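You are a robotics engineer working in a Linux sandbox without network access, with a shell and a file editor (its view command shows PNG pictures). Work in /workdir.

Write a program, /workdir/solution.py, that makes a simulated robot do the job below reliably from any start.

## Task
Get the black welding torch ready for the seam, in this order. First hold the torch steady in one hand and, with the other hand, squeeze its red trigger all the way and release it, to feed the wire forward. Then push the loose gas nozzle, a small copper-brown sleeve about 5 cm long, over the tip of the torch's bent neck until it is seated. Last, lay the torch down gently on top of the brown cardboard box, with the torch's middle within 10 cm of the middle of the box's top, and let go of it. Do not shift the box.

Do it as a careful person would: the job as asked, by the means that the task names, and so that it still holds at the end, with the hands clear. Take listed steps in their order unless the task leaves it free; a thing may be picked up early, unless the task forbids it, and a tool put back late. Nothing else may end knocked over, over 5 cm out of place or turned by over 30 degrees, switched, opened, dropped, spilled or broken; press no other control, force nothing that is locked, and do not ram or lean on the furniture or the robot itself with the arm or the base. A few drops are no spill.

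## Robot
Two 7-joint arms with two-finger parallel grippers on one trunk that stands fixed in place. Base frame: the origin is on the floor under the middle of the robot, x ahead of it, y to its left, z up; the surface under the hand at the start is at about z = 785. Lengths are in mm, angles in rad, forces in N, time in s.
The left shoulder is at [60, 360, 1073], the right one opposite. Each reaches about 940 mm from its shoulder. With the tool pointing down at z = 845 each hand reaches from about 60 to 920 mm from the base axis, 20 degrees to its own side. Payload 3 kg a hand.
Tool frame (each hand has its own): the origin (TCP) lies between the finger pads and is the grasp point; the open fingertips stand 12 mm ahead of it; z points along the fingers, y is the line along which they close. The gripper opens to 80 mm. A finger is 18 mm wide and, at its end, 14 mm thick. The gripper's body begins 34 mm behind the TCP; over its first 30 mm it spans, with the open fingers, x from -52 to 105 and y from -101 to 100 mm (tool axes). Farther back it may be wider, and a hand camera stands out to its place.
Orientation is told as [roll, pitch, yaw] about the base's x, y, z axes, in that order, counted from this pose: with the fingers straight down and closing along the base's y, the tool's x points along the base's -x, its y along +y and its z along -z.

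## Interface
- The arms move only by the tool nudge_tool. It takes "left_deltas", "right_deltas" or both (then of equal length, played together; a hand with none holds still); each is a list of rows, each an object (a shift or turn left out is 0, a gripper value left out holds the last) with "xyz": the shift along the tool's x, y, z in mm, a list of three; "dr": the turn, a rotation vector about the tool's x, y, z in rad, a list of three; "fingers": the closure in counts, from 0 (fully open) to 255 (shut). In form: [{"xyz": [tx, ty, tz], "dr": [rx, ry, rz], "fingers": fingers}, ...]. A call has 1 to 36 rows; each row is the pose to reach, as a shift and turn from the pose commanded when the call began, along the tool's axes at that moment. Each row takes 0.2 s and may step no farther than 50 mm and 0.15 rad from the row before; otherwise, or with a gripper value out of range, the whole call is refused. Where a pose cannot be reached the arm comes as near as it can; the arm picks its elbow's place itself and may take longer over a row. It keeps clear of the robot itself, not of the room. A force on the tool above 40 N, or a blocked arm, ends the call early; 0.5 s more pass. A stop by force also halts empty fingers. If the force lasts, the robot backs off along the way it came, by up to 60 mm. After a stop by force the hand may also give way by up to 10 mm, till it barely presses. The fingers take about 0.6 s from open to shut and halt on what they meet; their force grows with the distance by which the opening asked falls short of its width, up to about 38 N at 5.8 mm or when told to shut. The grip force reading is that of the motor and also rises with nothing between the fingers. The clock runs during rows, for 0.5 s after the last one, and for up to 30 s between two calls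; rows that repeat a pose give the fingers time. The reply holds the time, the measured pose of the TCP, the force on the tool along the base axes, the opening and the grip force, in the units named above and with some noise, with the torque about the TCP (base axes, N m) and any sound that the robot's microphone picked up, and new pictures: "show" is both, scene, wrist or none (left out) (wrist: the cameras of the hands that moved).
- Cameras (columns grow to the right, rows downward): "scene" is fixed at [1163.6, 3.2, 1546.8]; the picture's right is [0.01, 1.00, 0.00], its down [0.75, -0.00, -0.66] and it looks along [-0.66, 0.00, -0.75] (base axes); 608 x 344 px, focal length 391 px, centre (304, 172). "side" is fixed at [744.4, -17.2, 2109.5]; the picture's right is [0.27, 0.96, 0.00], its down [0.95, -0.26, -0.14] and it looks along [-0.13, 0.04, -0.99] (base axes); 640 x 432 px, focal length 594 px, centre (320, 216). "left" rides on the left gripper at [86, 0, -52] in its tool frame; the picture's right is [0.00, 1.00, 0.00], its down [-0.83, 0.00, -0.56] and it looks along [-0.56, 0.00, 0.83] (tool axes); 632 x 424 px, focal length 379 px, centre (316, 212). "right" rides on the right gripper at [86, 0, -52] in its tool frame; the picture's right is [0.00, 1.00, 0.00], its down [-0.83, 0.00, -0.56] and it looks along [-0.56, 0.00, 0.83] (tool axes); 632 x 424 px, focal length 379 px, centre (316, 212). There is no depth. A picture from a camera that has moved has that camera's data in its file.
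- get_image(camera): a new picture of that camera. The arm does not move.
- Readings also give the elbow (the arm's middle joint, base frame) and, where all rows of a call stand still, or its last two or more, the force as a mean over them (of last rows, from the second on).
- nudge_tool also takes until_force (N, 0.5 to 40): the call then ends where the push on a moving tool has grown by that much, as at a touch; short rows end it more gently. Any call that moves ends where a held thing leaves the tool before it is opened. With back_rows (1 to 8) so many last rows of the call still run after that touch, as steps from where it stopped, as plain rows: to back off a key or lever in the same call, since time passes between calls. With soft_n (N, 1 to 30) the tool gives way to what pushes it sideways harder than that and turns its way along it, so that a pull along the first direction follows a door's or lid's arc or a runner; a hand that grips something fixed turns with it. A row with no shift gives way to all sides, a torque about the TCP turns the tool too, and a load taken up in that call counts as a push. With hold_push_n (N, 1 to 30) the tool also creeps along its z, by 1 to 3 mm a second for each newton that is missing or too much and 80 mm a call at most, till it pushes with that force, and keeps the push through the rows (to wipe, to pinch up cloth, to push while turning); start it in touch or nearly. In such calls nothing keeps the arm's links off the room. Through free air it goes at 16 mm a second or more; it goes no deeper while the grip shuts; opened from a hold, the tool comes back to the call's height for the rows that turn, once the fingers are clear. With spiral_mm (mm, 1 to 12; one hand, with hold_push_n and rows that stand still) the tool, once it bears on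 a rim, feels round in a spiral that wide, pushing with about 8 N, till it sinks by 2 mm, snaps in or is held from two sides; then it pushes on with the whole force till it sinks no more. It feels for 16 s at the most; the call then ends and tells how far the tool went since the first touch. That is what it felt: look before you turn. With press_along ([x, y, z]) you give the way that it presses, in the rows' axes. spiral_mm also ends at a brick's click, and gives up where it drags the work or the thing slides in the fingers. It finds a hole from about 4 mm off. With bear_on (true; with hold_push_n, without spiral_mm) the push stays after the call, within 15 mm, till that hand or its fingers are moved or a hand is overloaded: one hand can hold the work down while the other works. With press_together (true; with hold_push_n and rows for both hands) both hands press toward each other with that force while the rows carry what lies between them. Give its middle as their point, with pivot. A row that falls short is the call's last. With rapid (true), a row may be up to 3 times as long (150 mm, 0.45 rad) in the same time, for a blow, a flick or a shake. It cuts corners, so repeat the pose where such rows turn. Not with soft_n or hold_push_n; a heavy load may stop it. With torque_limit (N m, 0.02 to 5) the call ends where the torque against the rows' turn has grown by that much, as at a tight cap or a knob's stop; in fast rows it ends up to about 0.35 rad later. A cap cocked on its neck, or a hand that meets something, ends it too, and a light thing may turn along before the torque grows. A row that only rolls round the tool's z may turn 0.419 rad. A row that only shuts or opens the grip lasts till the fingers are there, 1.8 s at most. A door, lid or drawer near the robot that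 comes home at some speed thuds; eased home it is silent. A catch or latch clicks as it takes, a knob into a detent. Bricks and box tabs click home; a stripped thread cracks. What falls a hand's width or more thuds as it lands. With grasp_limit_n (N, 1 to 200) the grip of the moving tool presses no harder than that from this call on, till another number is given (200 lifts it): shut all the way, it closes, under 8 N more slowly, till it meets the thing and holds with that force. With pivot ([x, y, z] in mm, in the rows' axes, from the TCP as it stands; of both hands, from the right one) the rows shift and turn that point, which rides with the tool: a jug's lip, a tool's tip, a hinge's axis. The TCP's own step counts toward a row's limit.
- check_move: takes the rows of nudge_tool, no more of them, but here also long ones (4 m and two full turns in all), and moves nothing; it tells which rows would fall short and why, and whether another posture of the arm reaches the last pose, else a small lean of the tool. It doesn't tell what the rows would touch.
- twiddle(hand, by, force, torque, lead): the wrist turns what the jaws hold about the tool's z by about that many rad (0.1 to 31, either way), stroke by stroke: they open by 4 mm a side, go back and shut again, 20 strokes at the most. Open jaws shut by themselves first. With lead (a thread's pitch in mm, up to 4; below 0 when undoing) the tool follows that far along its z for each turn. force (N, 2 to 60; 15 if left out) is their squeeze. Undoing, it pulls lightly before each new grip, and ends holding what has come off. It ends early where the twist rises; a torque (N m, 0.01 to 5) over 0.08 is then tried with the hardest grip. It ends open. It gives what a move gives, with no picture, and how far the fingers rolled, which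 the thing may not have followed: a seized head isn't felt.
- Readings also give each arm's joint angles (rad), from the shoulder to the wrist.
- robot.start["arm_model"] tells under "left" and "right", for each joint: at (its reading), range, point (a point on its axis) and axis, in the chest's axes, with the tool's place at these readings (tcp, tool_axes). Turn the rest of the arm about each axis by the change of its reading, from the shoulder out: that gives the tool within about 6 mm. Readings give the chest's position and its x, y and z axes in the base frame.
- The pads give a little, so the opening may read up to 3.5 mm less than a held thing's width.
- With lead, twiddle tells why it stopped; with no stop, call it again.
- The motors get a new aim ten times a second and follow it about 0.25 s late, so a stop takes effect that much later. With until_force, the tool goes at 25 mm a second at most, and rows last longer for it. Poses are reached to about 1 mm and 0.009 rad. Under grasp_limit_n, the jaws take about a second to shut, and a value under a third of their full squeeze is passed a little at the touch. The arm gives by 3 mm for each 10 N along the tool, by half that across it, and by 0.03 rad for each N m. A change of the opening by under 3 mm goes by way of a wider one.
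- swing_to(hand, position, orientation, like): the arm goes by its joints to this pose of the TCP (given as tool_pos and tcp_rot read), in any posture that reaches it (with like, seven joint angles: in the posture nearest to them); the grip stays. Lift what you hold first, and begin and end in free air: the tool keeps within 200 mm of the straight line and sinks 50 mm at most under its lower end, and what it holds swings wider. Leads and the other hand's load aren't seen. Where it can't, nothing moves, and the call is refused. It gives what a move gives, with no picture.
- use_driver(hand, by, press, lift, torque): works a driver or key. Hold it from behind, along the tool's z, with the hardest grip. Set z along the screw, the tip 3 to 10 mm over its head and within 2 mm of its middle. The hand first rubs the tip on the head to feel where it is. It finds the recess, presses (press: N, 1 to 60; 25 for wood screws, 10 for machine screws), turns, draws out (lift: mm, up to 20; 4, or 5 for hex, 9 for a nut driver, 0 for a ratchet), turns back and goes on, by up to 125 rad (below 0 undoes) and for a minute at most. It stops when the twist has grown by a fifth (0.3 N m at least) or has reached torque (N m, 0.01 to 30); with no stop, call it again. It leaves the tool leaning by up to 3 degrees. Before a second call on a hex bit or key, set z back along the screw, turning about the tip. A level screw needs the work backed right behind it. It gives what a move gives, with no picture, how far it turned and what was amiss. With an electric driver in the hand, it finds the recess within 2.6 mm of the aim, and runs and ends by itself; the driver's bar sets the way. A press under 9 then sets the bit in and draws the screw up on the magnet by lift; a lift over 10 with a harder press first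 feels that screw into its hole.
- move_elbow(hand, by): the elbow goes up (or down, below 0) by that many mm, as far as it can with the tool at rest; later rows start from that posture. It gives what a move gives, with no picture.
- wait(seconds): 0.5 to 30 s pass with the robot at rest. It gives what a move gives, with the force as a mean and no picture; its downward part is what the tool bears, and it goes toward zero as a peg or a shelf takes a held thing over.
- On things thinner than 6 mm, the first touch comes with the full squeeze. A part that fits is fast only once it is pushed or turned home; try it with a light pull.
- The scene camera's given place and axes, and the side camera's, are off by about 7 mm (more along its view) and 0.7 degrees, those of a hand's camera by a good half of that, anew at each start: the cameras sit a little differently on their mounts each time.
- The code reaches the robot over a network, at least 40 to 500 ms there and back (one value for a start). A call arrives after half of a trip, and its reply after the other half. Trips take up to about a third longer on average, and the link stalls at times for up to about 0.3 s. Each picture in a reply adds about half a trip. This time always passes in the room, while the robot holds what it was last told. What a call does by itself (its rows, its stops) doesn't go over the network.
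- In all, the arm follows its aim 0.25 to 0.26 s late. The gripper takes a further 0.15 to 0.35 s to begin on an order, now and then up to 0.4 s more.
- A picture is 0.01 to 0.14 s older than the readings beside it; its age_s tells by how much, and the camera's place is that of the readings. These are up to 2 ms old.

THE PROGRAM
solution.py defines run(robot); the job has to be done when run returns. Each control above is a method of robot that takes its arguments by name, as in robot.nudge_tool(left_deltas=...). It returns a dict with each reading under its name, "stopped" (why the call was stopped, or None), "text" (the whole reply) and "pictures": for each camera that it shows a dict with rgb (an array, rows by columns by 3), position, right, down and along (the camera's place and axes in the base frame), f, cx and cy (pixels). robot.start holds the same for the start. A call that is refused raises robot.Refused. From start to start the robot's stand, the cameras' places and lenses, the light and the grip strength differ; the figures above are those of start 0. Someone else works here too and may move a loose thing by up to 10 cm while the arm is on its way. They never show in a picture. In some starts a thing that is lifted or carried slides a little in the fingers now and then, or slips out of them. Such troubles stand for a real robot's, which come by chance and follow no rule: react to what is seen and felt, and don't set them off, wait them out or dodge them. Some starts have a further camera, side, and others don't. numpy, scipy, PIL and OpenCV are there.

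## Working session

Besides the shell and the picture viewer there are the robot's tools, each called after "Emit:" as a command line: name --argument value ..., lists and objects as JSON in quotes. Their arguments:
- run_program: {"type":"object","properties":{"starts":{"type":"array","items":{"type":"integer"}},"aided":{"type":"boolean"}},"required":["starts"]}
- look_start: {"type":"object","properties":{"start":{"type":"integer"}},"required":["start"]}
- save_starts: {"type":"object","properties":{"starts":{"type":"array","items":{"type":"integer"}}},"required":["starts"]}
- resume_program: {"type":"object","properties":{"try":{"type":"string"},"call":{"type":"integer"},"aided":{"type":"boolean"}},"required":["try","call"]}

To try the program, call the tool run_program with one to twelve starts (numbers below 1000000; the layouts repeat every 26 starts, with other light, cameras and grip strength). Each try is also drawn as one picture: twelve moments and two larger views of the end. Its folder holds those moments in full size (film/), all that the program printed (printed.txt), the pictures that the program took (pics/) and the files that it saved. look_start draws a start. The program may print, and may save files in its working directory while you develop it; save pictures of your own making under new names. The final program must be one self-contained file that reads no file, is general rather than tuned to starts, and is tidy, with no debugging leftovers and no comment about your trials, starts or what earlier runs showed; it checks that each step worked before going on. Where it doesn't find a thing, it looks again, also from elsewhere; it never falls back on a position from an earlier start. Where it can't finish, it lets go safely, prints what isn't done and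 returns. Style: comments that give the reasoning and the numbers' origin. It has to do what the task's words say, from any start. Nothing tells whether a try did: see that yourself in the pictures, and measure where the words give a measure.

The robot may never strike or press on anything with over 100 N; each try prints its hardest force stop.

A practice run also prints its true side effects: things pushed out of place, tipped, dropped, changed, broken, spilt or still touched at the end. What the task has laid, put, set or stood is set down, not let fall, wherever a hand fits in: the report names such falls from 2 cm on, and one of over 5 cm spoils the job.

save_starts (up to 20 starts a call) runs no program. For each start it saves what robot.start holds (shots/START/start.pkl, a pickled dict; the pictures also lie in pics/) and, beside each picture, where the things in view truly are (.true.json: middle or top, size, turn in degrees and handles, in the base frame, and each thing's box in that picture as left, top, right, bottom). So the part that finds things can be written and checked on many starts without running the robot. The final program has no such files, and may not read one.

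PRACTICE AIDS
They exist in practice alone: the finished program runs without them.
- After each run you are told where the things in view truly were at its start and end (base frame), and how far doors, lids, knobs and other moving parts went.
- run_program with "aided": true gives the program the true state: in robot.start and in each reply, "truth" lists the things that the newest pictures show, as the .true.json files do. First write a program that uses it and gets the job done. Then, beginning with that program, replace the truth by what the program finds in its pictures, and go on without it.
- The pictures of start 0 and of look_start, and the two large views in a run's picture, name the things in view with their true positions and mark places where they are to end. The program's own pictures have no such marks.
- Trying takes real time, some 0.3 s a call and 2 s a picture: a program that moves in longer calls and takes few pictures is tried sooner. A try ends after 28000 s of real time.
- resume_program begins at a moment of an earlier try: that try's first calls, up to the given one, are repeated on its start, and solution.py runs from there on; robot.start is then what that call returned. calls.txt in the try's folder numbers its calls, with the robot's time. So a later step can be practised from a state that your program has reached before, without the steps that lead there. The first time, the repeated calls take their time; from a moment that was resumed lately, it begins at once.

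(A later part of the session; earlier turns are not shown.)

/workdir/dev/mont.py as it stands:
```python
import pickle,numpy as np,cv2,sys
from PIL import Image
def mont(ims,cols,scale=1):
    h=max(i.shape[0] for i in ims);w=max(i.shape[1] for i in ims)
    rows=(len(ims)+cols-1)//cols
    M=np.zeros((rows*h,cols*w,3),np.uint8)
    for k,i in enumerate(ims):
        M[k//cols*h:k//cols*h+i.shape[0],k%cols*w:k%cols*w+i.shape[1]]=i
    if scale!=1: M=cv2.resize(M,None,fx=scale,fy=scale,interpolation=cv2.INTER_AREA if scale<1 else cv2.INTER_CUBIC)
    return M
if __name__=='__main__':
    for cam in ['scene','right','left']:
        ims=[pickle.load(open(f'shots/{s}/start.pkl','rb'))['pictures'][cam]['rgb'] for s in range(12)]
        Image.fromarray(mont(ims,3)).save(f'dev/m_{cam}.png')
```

```bash
cd /workdir; cat dev/p6_*.py
```

```text
# ------------------------------------------------------------------------------- the job

TABLE = 785.0  # the task's figure; the survey measures it
# Where each hand surveys the bench, and from where: distance, yaw, pitch, roll, and the
# shift of the aim.  The wide spread of yaws and tilts is what pins down a camera's seat.
SURVEY_MIDDLE = {"left": np.array([600.0, 190.0, TABLE]), "right": np.array([560.0, -110.0, TABLE])}
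SURVEY_VIEWS = [(400, 0.0, 0.55, 0.0, 0, 0), (288, -1.29, -0.2, 0.2, 60, -80), (286, 1.3, -0.2, -0.19, 31, 80)]
SURVEY_LAST = {"left": (398, -0.64, 0.7, 0.45, -60, -78), "right": (420, -0.15, -0.1, 0.0, 160, 0)}
SWEEP = [(580, 160), (760, 160), (580, -80), (760, -80), (580, 380), (760, 380)]  # y to the hand's own side

BALANCE = -66.0               # the torch balances here on its x, with the cable hanging from it
# For the trigger both hands come from above.  Leaning apart by 15 degrees each, they
# clear each other from 83 mm on, and their cameras still clear the neck and the cable.
APART = np.radians(15)
HOLD_AT = -108.0
SQUEEZED = 46.8               # handle and trigger measure 48.5 mm; 46 or less with the trigger at its stop
TIP_HEADING = np.radians(130) # for the nozzle; more would bring the tip to the table's edge, less strain the cable
WAITING = 120.0               # for the mouth, on the tip's axis: 10 mm beyond the fed wire
NOZZLE_GRIP = 18.0            # from the narrow end, where the taper ends


def over(direction, camera):
    """Tool axes for a grasp from above across a rod, with the camera toward one end."""
    return axes(direction * direction[2] - Z, camera * direction)


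def opening_at(at):
    """For the handle 6 mm to spare on each side, for the thinner neck 8."""
    return 48 if at < 0 else 30


def face(torch):
    """Which side of a lying torch is up: +1 if its neck bends to the left, else -1."""
    return np.sign(torch.R[2, 2])


def lying_torch(point, at, angle, up):
    """The level torch with this heading that has a point of its own frame at a place."""
    R = axes(up * Z, level(angle))
    return Pose(at - R @ point, R)


def flat(torch, point):
    """The torch made level about a point of its own frame."""
    return lying_torch(point, torch.at(point), heading(torch.R[:, 0]), face(torch))


class Job:
    def __init__(self, robot):
        readings = dict(robot.start)
        self.left = Hand(robot, readings, "left", 1, np.radians(-200))
        self.right = Hand(robot, readings, "right", -1, np.radians(-115))
        self.table = self.edge = None
        self.torch = self.nozzle = self.carton = None  # their poses, where last seen
        self.wire_fed = self.nozzle_on = False

    # ---- looking

    def survey(self):
        """Calibrates both hand cameras, and finds the table's height and its near edge."""
        self.park()
        found = []
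        for hand in (self.left, self.right):
            middle, side = SURVEY_MIDDLE[hand.name], hand.side
            views = [hand.look(aim_camera(middle + [dx, dy * side, 0], distance, tool_axes(yaw * side, pitch, roll * side)))
                     for distance, yaw, pitch, roll, dx, dy in SURVEY_VIEWS + [SURVEY_LAST[hand.name]]]
            hand.mount, table, spots = calibrate(views, middle, TABLE)
            say('mount', hand.mount * [1, 1, 1, 1000, 1000, 1000], table, len(spots))
            if len(spots) < 150:
                raise Trouble(f"the {hand.name} camera finds too little on the table to go by")
            found.append((table, np.sort(spots[:, 0])[2]))
            if hand is self.left:
                self.nozzle, sure = find_standing_nozzle(views, table)
                say('nozzle', self.nozzle and self.nozzle.p, sure)
                hand.go(hand.park)
        self.table, self.edge = found[0][0], min(edge for _, edge in found)
        self.carton, sure = find_carton(views, self.table)
        say('carton', self.carton.p, sure)
        self.torch, sure = find_torch(views, self.table)
        say('torch', self.torch.p, eul(self.torch.R), sure, 'edge', self.edge)

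    def two_views(self, hand, aim, distance):
        """From the shoulder's side, and the more slanted the farther off the aim is."""
        away = aim - [60, 360 * hand.side, 0]
        slant = np.clip((np.linalg.norm(away[:2]) - 650) / 600, 0, 0.45)
        views = []
        for aside, pitch in ((-0.5, 0.3), (0.5, 0.0)):
            R = tool_axes(heading(away) / 2 + aside * hand.side, pitch - slant)
            stopped = hand.move(aim_camera(aim, distance, R), fingers=OPEN)  # any pose near it will do
            if stopped:
                raise Trouble(stopped)
            views.append(hand.look())
        return views

    def seek(self, hand, what, find, least, near, distance=330):
        """Looks where a thing was last seen, then all over the bench.

        A thing at the rim of a picture is easily misjudged, so it counts as found only
        where the camera was aimed at it.
        """
        aims = ([] if near is None else [near[:2]]) + [(x, y * hand.side) for x, y in SWEEP]
        for aim in aims:
            for _ in range(3):
                pose, sure = find(self.two_views(hand, np.append(aim, self.table), distance))
                say('seek', what, pose and pose.p, pose and eul(pose.R), sure)
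                if sure < 0.85 * least:
                    break
                if np.linalg.norm(pose.p[:2] - aim) < 40:
                    if sure >= least:
                        return pose
                    break
                aim = pose.p[:2]
        raise Trouble(f"the {what} is not to be seen")

    def seek_carton(self):
        self.carton = self.seek(self.right, "carton", lambda views: find_carton(views, self.table), 0.45,
                                self.carton and self.carton.p, 420)

    def seek_torch(self):
        self.torch = self.seek(self.right, "torch", lambda views: find_torch(views, self.table), 0.48,
                               self.torch and self.torch.p)

    def seek_nozzle(self):
        def find(views):
            standing = find_standing_nozzle(views, self.table)
            return standing if standing[1] > 0.8 else max(
                standing, find_lying_nozzle(views, self.table, self.torch), key=lambda fit: fit[1])

        self.nozzle = self.seek(self.left, "nozzle", find, 0.75, self.nozzle and self.nozzle.p, 260)

    def measure_held_torch(self, held):
        """The torch can turn in the fingers, mostly about the line along which they close."""
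        guess, grip = self.right.pose * held, held.inverse().p
        aim = guess.at([60, 20, 0])
        yaw = heading(aim - [400, 500, 0])  # from the left arm's side of the bench
        views = [self.left.look(aim_camera(aim, 320, tool_axes(yaw + aside, -0.4))) for aside in (0.35, -0.35)]
        pose = search(TORCH, views, guess, grip, [8, 1.5, 3, 0.1, 0.2, 0.03], (8, 4, 2))
        pose, _ = refine(TORCH, views, pose, grip, [8, 2, 3, 0.1, 0.15, 0.03])
        sure = rate(TORCH, views, pose)
        d = guess.inverse() * pose
        say('held', d.at(grip) - grip, eul(d.R), sure)
        if sure < 0.42:
            raise Trouble("the torch is not to be seen in the hand")
        return self.right.pose.inverse() * pose

    # ---- keeping clear

    def room(self, points, *things):
        """The least distance of points from the carton and from things given as (shape, pose)."""
        beyond = abs(self.carton.local(points) + CARTON_HEIGHT / 2 * Z) - [CARTON_HALF, CARTON_HALF, CARTON_HEIGHT / 2]
        gaps = [np.linalg.norm(np.maximum(beyond, 0), axis=1) + np.minimum(beyond.max(1), 0)]
        gaps += [cdist(points, pose.at(shape.centre)) - shape.radius for shape, pose in things if pose]
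        return min(gap.min() for gap in gaps)

    def park(self):
        for hand in sorted((self.left, self.right), key=lambda hand: -hand.pose.p[2]):
            hand.go(hand.park, fingers=OPEN)

    # ---- taking and putting down

    def take(self, hand, grasp, opening, widths, what):
        """From just over a grasp: down with a light touch, and shut on a thing of known width."""
        hand.go(grasp.shifted(-22 * grasp.R[:, 2]), step=15, fingers=closure(opening), within=1.5, until_force=8)
        if hand.move(grasp, step=5, until_force=6) and hand.gap(grasp) > 4:
            raise Trouble(f"the {hand.name} hand met something on its way to the {what}")
        if not widths[0] < hand.grip(SHUT) < widths[1]:
            raise Trouble(f"the {hand.name} hand shut to {hand.width} mm, which is not the {what}")
        hand.taken_at = hand.pose

    def release(self, hand, by=16, rise=110):
        hand.grip(closure(hand.width + by))
        hand.taken_at = None
        hand.go(hand.pose.shifted(-30 * hand.pose.R[:, 2]), step=10)
        hand.go(hand.pose.shifted((rise - 30) * Z), step=30)

    def touch_down(self, hand, goal):
        """Lowers what a hand holds till it rests, which should be at the goal."""
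        hand.go(goal.shifted(12 * Z), step=10, within=3, until_force=8)
        hand.move(goal.shifted(-8 * Z), step=2, until_force=5)
        say('touch', hand.pose.p[2] - goal.p[2])

    def let_go(self):
        """Puts back whatever the hands hold, and takes them out of the way."""
        for hand in (self.left, self.right):
            if hand.taken_at and hand.width > 5:
                place = hand.taken_at
                hand.move(Pose(np.append(place.p[:2], max(place.p[2], hand.pose.p[2])), place.R), step=15, swing=0.08)
                hand.move(place.shifted(-2 * Z), step=5, until_force=6)
            if hand.pose.p[2] < (self.table or TABLE) + 200:
                self.release(hand)
            hand.taken_at = None
            hand.go(hand.park, fingers=OPEN)

    def across(self, torch, at, back=0.0, wanted=5.0):
        """A grasp across the torch, and the room that it leaves.

        It leans sideways no more than it takes to keep the wide gripper off the carton.
        """
        along, fingers, options = torch.R[:, 0], finger_points(opening_at(at)), []
        for lean in np.radians(sorted(range(-20, 21, 2), key=abs)):
            grasp = Pose(torch.at(at * X), turn(lean * along) @ over(along, -1) @ turn(-back * Y))
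            grasp = grasp.shifted(max(self.table + 2.5 - grasp.at(fingers)[:, 2].min(), 0) * Z)
            options.append((grasp, self.room(grasp.at(np.vstack([HAND_BODY, fingers])))))
            if options[-1][1] >= wanted:
                break
        return max(options, key=lambda option: option[1])

    def check_torch(self, view):
        """A last look before a grasp: someone may have moved the torch meanwhile."""
        pose, sure = fit_lying_torch([view], self.torch)
        off = np.linalg.norm(pose.p - self.torch.p)
        say('check', self.torch.local(pose.p), eul(self.torch.R.T @ pose.R), sure)
        if sure < 0.42 or off > 8:
            raise Trouble("the torch is no longer where it was")

    def take_torch(self, at=BALANCE, back=0.0):
        """With the right hand, by the handle or the neck.  Returns the torch's pose in the tool's frame."""
        grasp, room = self.across(self.torch, at, back)
        say('grasp', grasp.p, eul(grasp.R @ DOWN), room)
        if room < 1:
            raise Trouble("there is no room for the hand at the torch")
        self.check_torch(self.right.look(grasp.shifted(-100 * grasp.R[:, 2]), fingers=OPEN))
        self.take(self.right, grasp, opening_at(at), (31, 40) if at < 0 else (10.5, 16), "torch")
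        return self.right.pose.inverse() * self.torch

    # ---- first step: the trigger

    def feed_wire(self):
        left, right = self.left, self.right
        if self.wire_fed:
            return
        self.lay_out()
        goal = flat(self.torch, BALANCE * X)
        held = self.take_torch(HOLD_AT, APART)
        right.go((goal * held.inverse()).shifted(55 * Z), step=8)
        held = self.measure_held_torch(held)
        torch = right.pose * held
        R = axes(-face(torch) * torch.R[:, 2], torch.R[:, 0]) @ turn(-APART * Y)
        for at in range(-32, -16, 2):  # as far from the trigger's hinge as the other hand allows
            grasp = Pose(torch.at([at, 6, 3 * face(torch)]), R)  # midway across handle and trigger
            if cdist(grasp.at(HAND_BODY), right.pose.at(HAND_BODY)).min() > 7:
                break
        else:
            raise Trouble("the right hand is too near the trigger")
        clear = grasp.shifted(-70 * R[:, 2] + 20 * torch.R[:, 0])
        left.go(clear, step=25, within=3)
        left.go(grasp, step=6, within=2, until_force=6)
        left.play([{"fingers": SHUT}])
        width, clicked = left.width, "click" in left.readings["text"]
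        say('squeeze', at, width, clicked)
        left.grip(OPEN)
        left.go(clear, step=20)
        if not (clicked and 39 < width < SQUEEZED):
            raise Trouble(f"the fingers shut to {width} mm, and the trigger was not at its stop")
        self.wire_fed = True
        self.lay_torch(held, goal)

    def workable(self, torch, spare):
        """Whether the tip points to the left arm, the cable rests on the table and the right hand has room.

        With the handle's rear less than 100 mm from the edge the cable's loop slides off,
        and its weight then rolls the torch harder (0.27 N m) than a grasp on the neck holds.
        """
        rear, tip = torch.at([-180 * X, tip_line(TIP_END)])
        return (rear[0] > self.edge + 95 + 2 * spare and tip[0] > self.edge + 50 + 2 * spare
                and abs(wrap(heading(torch.R @ TIP_AXIS) - TIP_HEADING)) < 0.6 and abs(torch.R[2, 2]) > 0.9
                and abs(torch.p[2] - self.table - TORCH_AXIS_HEIGHT) < 8
                and all(self.across(torch, at, 0, spare)[1] >= spare for at in (HOLD_AT, BALANCE, 70, 85)))

    def lay_out(self):
        """Sees to it that the torch lies where both hands can work on it."""
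        self.seek_carton()
        self.seek_torch()
        if self.workable(self.torch, 1):
            return
        up, was, options = face(self.torch), self.torch.at(BALANCE * X), []
        for angle in TIP_HEADING - up * BEND + np.radians([0, 5, 10, 20] if up > 0 else [0, -15, -30]):
            for x in self.edge + np.arange(100, 141, 5):
                for y in was[1] + np.arange(-200, 201, 20):
                    torch = lying_torch(BALANCE * X, np.array([x, y, self.table + TORCH_AXIS_HEIGHT]), angle, up)
                    # The farther the tip is from the table's edge, the safer a nozzle that slips.
                    options.append((abs(y - was[1]) - 2 * torch.at(tip_line(TIP_END))[0], torch))
        for _, goal in sorted(options, key=lambda option: option[0]):
            if self.room(goal.at(TORCH.centre), (NOZZLE, self.nozzle)) > 45 and self.workable(goal, 10):
                say('work pose', goal.at(BALANCE * X), eul(goal.R))
                self.lay_torch(self.take_torch(), goal)
                self.seek_torch()
                if not self.workable(self.torch, 1):
                    raise Trouble("the torch did not stay where it was laid")
                return
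        raise Trouble("there is no room to lay the torch")

    def lay_torch(self, held, goal):
        """Carries the torch over the goal, sees how it now sits in the hand, and sets it down level."""
        left, right = self.left, self.right
        above = (goal * held.inverse()).shifted(45 * Z)
        height = max(right.pose.p[2], above.p[2])
        right.go(Pose(np.append(right.pose.p[:2], height), right.pose.R), step=10)
        right.go(Pose(np.append(above.p[:2], height), above.R), step=20, swing=0.08)
        held = self.measure_held_torch(held)
        left.go(left.park)
        tool = goal * held.inverse()
        # If the nose has sunk in the fingers, the camera would touch first; the table then levels the torch.
        excess = max(np.arcsin(-tool.R[2, 0]) - APART - 0.03, 0)
        self.touch_down(right, Pose(tool.p, tool.R @ turn(excess * Y)))
        self.torch = goal
        self.release(right)

    # ---- second step: the nozzle

    def nozzle_grasp(self):
        """A grasp that lets the hand later push the nozzle on level, close over the table.

        The fingers slant to the nozzle's axis, with the camera on the mouth's side: by 30
        degrees if it stands; by 57 if it lies, which is all that the table allows.
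        """
        nozzle, mouth = self.nozzle, self.nozzle.R[:, 2]
        if mouth[2] < -0.9:
            options = [Pose(nozzle.at(NOZZLE_GRIP * Z), tool_axes(yaw, np.radians(-30)))
                       for yaw in np.radians([30, 0, -30, 60, -60, -90, -120, -150, -180])]
        else:
            place = np.append(nozzle.at(NOZZLE_GRIP * Z)[:2], self.table + 16.5)
            options = [Pose(place, tool_axes(heading(-mouth), np.radians(33)))]
        rooms = [self.room(grasp.at(np.vstack([HAND_BODY, finger_points(40)])), (TORCH, self.torch)) for grasp in options]
        say('nozzle rooms', np.round(rooms))
        best = int(np.argmax(np.minimum(rooms, 15)))
        if rooms[best] < 1:
            raise Trouble("there is no room for the hand at the nozzle")
        return options[best]

    def take_nozzle(self):
        """Returns the nozzle's pose in the tool's frame."""
        left = self.left
        grasp = self.nozzle_grasp()
        standing = self.nozzle.R[2, 2] < -0.9
        left.go(grasp.shifted(130 * Z), fingers=closure(60))
        view = left.look(grasp.shifted(-60 * grasp.R[:, 2]), step=20)
        say('joints', left.reading('joint angles'))
        spread = [3, 3, 0.3, 0.003, 0.003, 0.003] if standing else [0.3, 3, 3, 0.05, 0.005, 0.001]
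        pose, sure = refine(NOZZLE, [view], self.nozzle, NOZZLE_MIDDLE, spread)
        say('nozzle check', pose.p - self.nozzle.p, sure)
        if sure < 0.6:
            raise Trouble("the nozzle is no longer where it was")
        grasp, self.nozzle = grasp.shifted(pose.at(NOZZLE_GRIP * Z) - self.nozzle.at(NOZZLE_GRIP * Z)), pose
        self.take(left, grasp, 40, (14.5, 20), "nozzle")
        held = left.pose.inverse() * self.nozzle
        # The fingers centre the nozzle and lay its axis along their pads.
        mouth = unit(held.R[:, 2] * [1, 0, 1])
        return Pose(held.at(NOZZLE_GRIP * Z) * [1, 0, 1] - NOZZLE_GRIP * mouth, axes(mouth, X))

    def measure_held_nozzle(self, held, view):
        guess = self.left.pose * held
        pose = search(NOZZLE, [view], guess, NOZZLE_GRIP * Z, [1.5, 0.2, 3, 0.005, 0.05, 0.001], (2, 1), 400)
        pose, sure = refine(NOZZLE, [view], pose, NOZZLE_GRIP * Z, [1, 0.3, 3, 0.01, 0.03, 0.001], guess)
        new = self.left.pose.inverse() * pose
        say('held nozzle', held.local(new.at(53 * Z)) - 53 * Z, eul(held.R.T @ new.R), sure)
        if sure < 0.5:
            raise Trouble("the nozzle is not to be seen in the hand")
        return new

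    @staticmethod
    def on_tip(torch, held, s):
        """The left tool's pose that has the nozzle on the tip's axis, with its mouth at s."""
        nozzle = Pose(torch.at(tip_line(s + NOZZLE_LENGTH)), axes(-torch.R @ TIP_AXIS, Z))
        return nozzle * held.inverse()

    def raised(self, torch):
        """The torch tilted about its handle's rear till the left hand clears the table with the nozzle."""
        rear, ahead = torch.at([-125 * X, tip_line(150)])
        along = level(heading(torch.R[:, 0]))
        return torch.turned((self.table + 48 - ahead[2]) / np.dot(ahead - rear, along) * np.cross(along, Z), rear)

    def measure_tip(self, neck, held):
        """Raises the tip, and looks at it from both sides and from straight ahead.

        Returns the torch's pose in the right tool's frame and the nozzle's in the left one's.
        """
        left, right = self.left, self.right
        for _ in range(3):
            right.go(self.raised(right.pose * neck) * neck.inverse(), step=6, swing=0.04, within=3)
            guess, grip = right.pose * neck, neck.inverse().p
            ahead = self.on_tip(guess, held, WAITING)
            views = [left.look(ahead.shifted(aside * face(guess) * ahead.R[:, 1] + rise * Z), step=15)
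                     for aside, rise in ((-55, 20), (35, 20), (0, 0))]
            held = self.measure_held_nozzle(held, views[-1])
            pose = search(TIP, views, guess, grip, [3, 2, 2, 0.12, 0.03, 0.03], (8, 4, 2))  # it may roll in the fingers
            pose, sure = refine(TIP, views, pose, grip, [4, 3, 3, 0.15, 0.04, 0.04], guess)
            say('tip', pose.at(tip_line(70)) - guess.at(tip_line(70)), eul(guess.R.T @ pose.R), sure, pose.at(tip_line(150)))
            neck = right.pose.inverse() * pose
            if sure > 0.6 and pose.at(tip_line(150))[2] > self.table + 38:
                return neck, held
        raise Trouble("the torch's tip is not to be seen at rest")

    def fit_nozzle(self):
        left, right = self.left, self.right
        self.lay_out()
        right.go(right.park)
        self.seek_nozzle()
        held = self.take_nozzle()
        held = self.measure_held_nozzle(held, left.look())
        waiting = self.on_tip(self.raised(self.torch), held, WAITING)
        waiting = waiting.shifted(-55 * face(self.torch) * waiting.R[:, 1] + 20 * Z)
        high = np.append(left.pose.p[:2], self.table + 65)
        left.go(Pose(high, left.pose.R), step=10)
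        if left.yaw < np.radians(70):
            left.go(Pose(high, tool_axes(left.yaw)), swing=0.08)
            left.go(Pose(np.append(waiting.p[:2], high[2]), tool_axes(np.radians(70), 0.2)), step=15, swing=0.08)
        say('joints', left.reading('joint angles'))
        left.go(waiting, step=15, swing=0.08)
        say('joints', left.reading('joint angles'))
        neck = self.take_torch(85 if held.R[2, 2] > 0.7 else 70)
        neck, held = self.measure_tip(neck, held)
        torch = right.pose * neck
        d = torch.R @ TIP_AXIS
        left.go(self.on_tip(torch, held, 104), step=5, within=1)
        base = left.force()
        for s in (80, 72, 64, 56, 50, 46, 43, 40, 38, 36, 34, 32, 30, 28, 26):
            stopped = left.move(self.on_tip(torch, held, s), step=2, until_force=25)
            F = left.force() - base
            now = right.pose * neck
            say('   s', s, 'at %.1f' % ((now.local((left.pose * held).at(53 * Z)) - KNEE) @ TIP_AXIS), 'push %.1f' % (F @ d), 'side', F - d * (F @ d), right.pose.p, left.readings['text'].split('\n')[-1][:200])
            if s in (72, 50, 43, 38, 34): left.look()
            if F @ d > 30 or stopped: break
        left.look()
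        left.go(left.pose.shifted(8 * d), step=2); say(left.force() - base)
        left.look()
        left.grip(closure(40))
        left.taken_at = None
        left.look()
        left.look(left.pose.shifted(50 * d + 15 * Z), step=10)
        left.go(left.pose.shifted(50 * d + 120 * Z), step=30)
        left.go(left.park, fingers=OPEN)
        self.nozzle = None
        right.move(right.taken_at.shifted(2 * Z), step=4, swing=0.04, until_force=6)
        self.release(right)

    # ---- third step: onto the carton

    def lay_on_carton(self):
        right = self.right
        self.seek_carton()
        self.seek_torch()
        held = self.take_torch()
        up = face(self.torch)
        goal = lying_torch(-35 * X, self.carton.p + TORCH_AXIS_HEIGHT * Z, np.radians(60), up)
        self.lay_torch(held, goal)
        views = [right.look(aim_camera(self.carton.p, 330, tool_axes(yaw, pitch))) for yaw, pitch in ((0.5, 0.0), (-0.5, 0.2))]
        pose, sure = find_torch(views, self.carton.p[2])
        say('final', self.carton.local(pose.at([4, 33, 0])), eul(pose.R), sure)
        self.park()


def run(robot):
    job = Job(robot)
    steps = [(job.survey, "finding the bench"), (job.feed_wire, "feeding the wire"),
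             (job.fit_nozzle, "fitting the nozzle"), (job.lay_on_carton, "laying the torch on the box")]
    for done, (step, name) in enumerate(steps):
        for _ in range(4):
            try:
                step()
                break
            except (Trouble, robot.Refused) as trouble:
                print(f"While {name}: {trouble}"[:130])
                say('TROUBLE', trouble)
                job.let_go()
        else:
            print("Not done:", ", ".join(name for _, name in steps[done:]))
            return
```

```bash
cd /workdir; cat dev/kin.py dev/dv.py dev/tr.sh dev/show.py; ls runs | tail -12; ls runs/022*; 
```

```text
import pickle,numpy as np
exec(open('/workdir/dev/lib0.py').read())
from scipy.optimize import least_squares
S=pickle.load(open('/workdir/shots/0/start.pkl','rb'))
CH=np.array([0,0,1073.])
def fk(h,q,all=False):
    m=S['arm_model'][h];R=np.eye(3);t=np.zeros(3);pts=[]
    for a,p,q0,qi in zip(m['axis'],m['point'],m['at'],q):
        pts.append(R@p+t+CH)
        Q=rv(unit(a)*(qi-q0)); t=t+R@(np.array(p)-Q@p); R=R@Q
    out=R@m['tcp']+t+CH, R@np.array(m['tool_axes']).T
    return out+(pts,) if all else out
def ik(h,p,R,q0=None,w=.3):
    m=S['arm_model'][h];lo,hi=np.array(m['range']).T
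    q0=np.array(m['at'] if q0 is None else q0); mid=(lo+hi)/2
    def res(q):
        a,B=fk(h,q); return np.r_[a-p,300*Rot.from_matrix(B.T@R).as_rotvec(),w*(q-q0),3*((q-mid)/(hi-lo)*2)**5]
    r=least_squares(res,np.clip(q0,lo+1e-3,hi-1e-3),bounds=(lo,hi))
    return r.x,np.linalg.norm(r.fun[:6]),np.minimum(r.x-lo,hi-r.x).min()
def track(h,poses,q=None,n=8):
    q=np.array(S['arm_model'][h]['at']) if q is None else q
    for p,R in poses:
        a,A=fk(h,q);w=Rot.from_matrix(A.T@R).as_rotvec();worst=0
        for k in range(1,n+1):
            q,e,m=ik(h,a+(np.array(p)-a)*k/n,A@rv(w*k/n),q,3);worst=max(worst,e)
        pts=fk(h,q,True)[2]
        print(h,np.round(p),q.round(2),'err %.1f margin %.2f'%(worst,m),'elbow',pts[3].round(),'wrist',pts[4].round())
    return q
def frame(z,x):
    z=unit(z);x=unit(np.asarray(x,float)-z*np.dot(x,z));return np.c_[x,np.cross(z,x),z]
def az(a,e=0): a,e=np.radians([a,e]); return np.array([np.cos(a)*np.cos(e),np.sin(a)*np.cos(e),np.sin(e)])
import sys,pickle,glob,time
sys.path.insert(0,'/workdir/dev')
from mont import mont
from PIL import Image
for f in sorted(glob.glob('/workdir/dev/p[0-9]_*.py')): exec(compile(open(f).read(),f,'exec'))
np.set_printoptions(precision=3,suppress=True,linewidth=170)
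def rpy2R(r): return Rotation.from_euler('xyz',r).as_matrix()@DOWN
def toolpose(l,h): return Pose(np.array(l['last'][h+'_tool_pos']),rpy2R(l['last'][h+'_tcp_rot']))
def fingers_(pose,w):
    out=[]
    for s in (1,-1):
        out.append(pose.at([[x,s*y,z] for x in(-14,14) for y in (w/2-4,w/2+19) for z in (17,-14)]+[[x,s*y,-34] for x in (-15,15) for y in (w/2,w/2+32)]))
    return out
def mkview(l,mount=np.zeros(6)):
    h=l['cam']
    return View(l['pic'],mount,fingers_(toolpose(l,h),l['last'][h+'_gripper_width']) if h in('left','right') else ())
def overlay(view,items,scale=1,crop=None):
    im=view.picture['rgb'].copy(); im[view.clear==0]//=2
    im=cv2.resize(im,None,fx=scale,fy=scale,interpolation=cv2.INTER_CUBIC); allp=[]
    for shape,pose in items:
        _,px,n,sh=(a[0] for a in project_outline(shape,view,pose.p[None],pose.R[None]))
        for q in px[sh]: cv2.circle(im,tuple((((q+.5)*scale-.5)*16).round().astype(int).tolist()),10 if scale<2 else 14,(0,255,0),-1,cv2.LINE_AA,4)
        allp+=list(px[sh])
    if crop and allp:
        c=(np.min(allp,0)+np.max(allp,0))/2*scale
        im=cv2.getRectSubPix(im,crop,tuple(c.round()))
    return im
def save(ims,cols,scale=1): Image.fromarray(mont(ims,cols,scale)).save('/workdir/dev/v.png')

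def lv(l):
    h=l['cam'];P=toolpose(l,h);w=l['last'][h+'_gripper_width']
    v=View(l['pic'],l['mount'],[P.at([[x,s*(w/2+y),z] for x in(-11,11) for y,z in((-2,14),(16,14),(-2,-34),(32,-34))]) for s in(1,-1)]);v.tool=P
    return v
def load(d): return pickle.load(open(glob.glob(f'/workdir/runs/{d}*')[0]+'/log.pkl','rb'))
def eul(R): return np.degrees(Rotation.from_matrix(R).as_euler('xyz')).round(1)
#!/bin/bash
# tr.sh run from to : trace without the picture calls
f=$(ls -d /workdir/runs/$1*|head -1)/trace.txt
awk -v a=${2:-0} -v b=${3:-9999} '$1 ~ /^[0-9]+$/ {n=$1} n>=a && n<=b' $f | grep -av " pic  *$" | sed -e 's/  */ /g' -e 's/, /,/g' -e 's/\[ /[/g' | cut -c1-${4:-190}
import sys,pickle,numpy as np
sys.path.insert(0,'/workdir/dev')
from mont import mont
from PIL import Image
import cv2
L=pickle.load(open(sys.argv[1]+'/log.pkl','rb'))
idx=[int(a) for a in sys.argv[3].split(',')] if len(sys.argv)>3 else range(len(L))
ims=[]
for i in idx:
    im=L[i]['pic']['rgb'].copy(); cv2.putText(im,f"{i} {L[i]['tag']}",(5,16),0,.55,(255,255,0),1,cv2.LINE_AA); ims.append(im)
Image.fromarray(mont(ims,int(sys.argv[2]),float(sys.argv[4]) if len(sys.argv)>4 else 1)).save('/workdir/dev/v.png')
015_start0
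016_start0
017_start201
018_start201
019_start202
019_start203
020_start202
020_start203
021_start203
022_start0
022_start202
022_start203
runs/022_start0:
calls.txt
film
film.png
log.pkl
pics
printed.txt
solution.py
trace.txt

runs/022_start202:
calls.txt
film
film.png
log.pkl
pics
printed.txt
solution.py
trace.txt

runs/022_start203:
calls.txt
film
film.png
log.pkl
pics
printed.txt
solution.py
trace.txt
```

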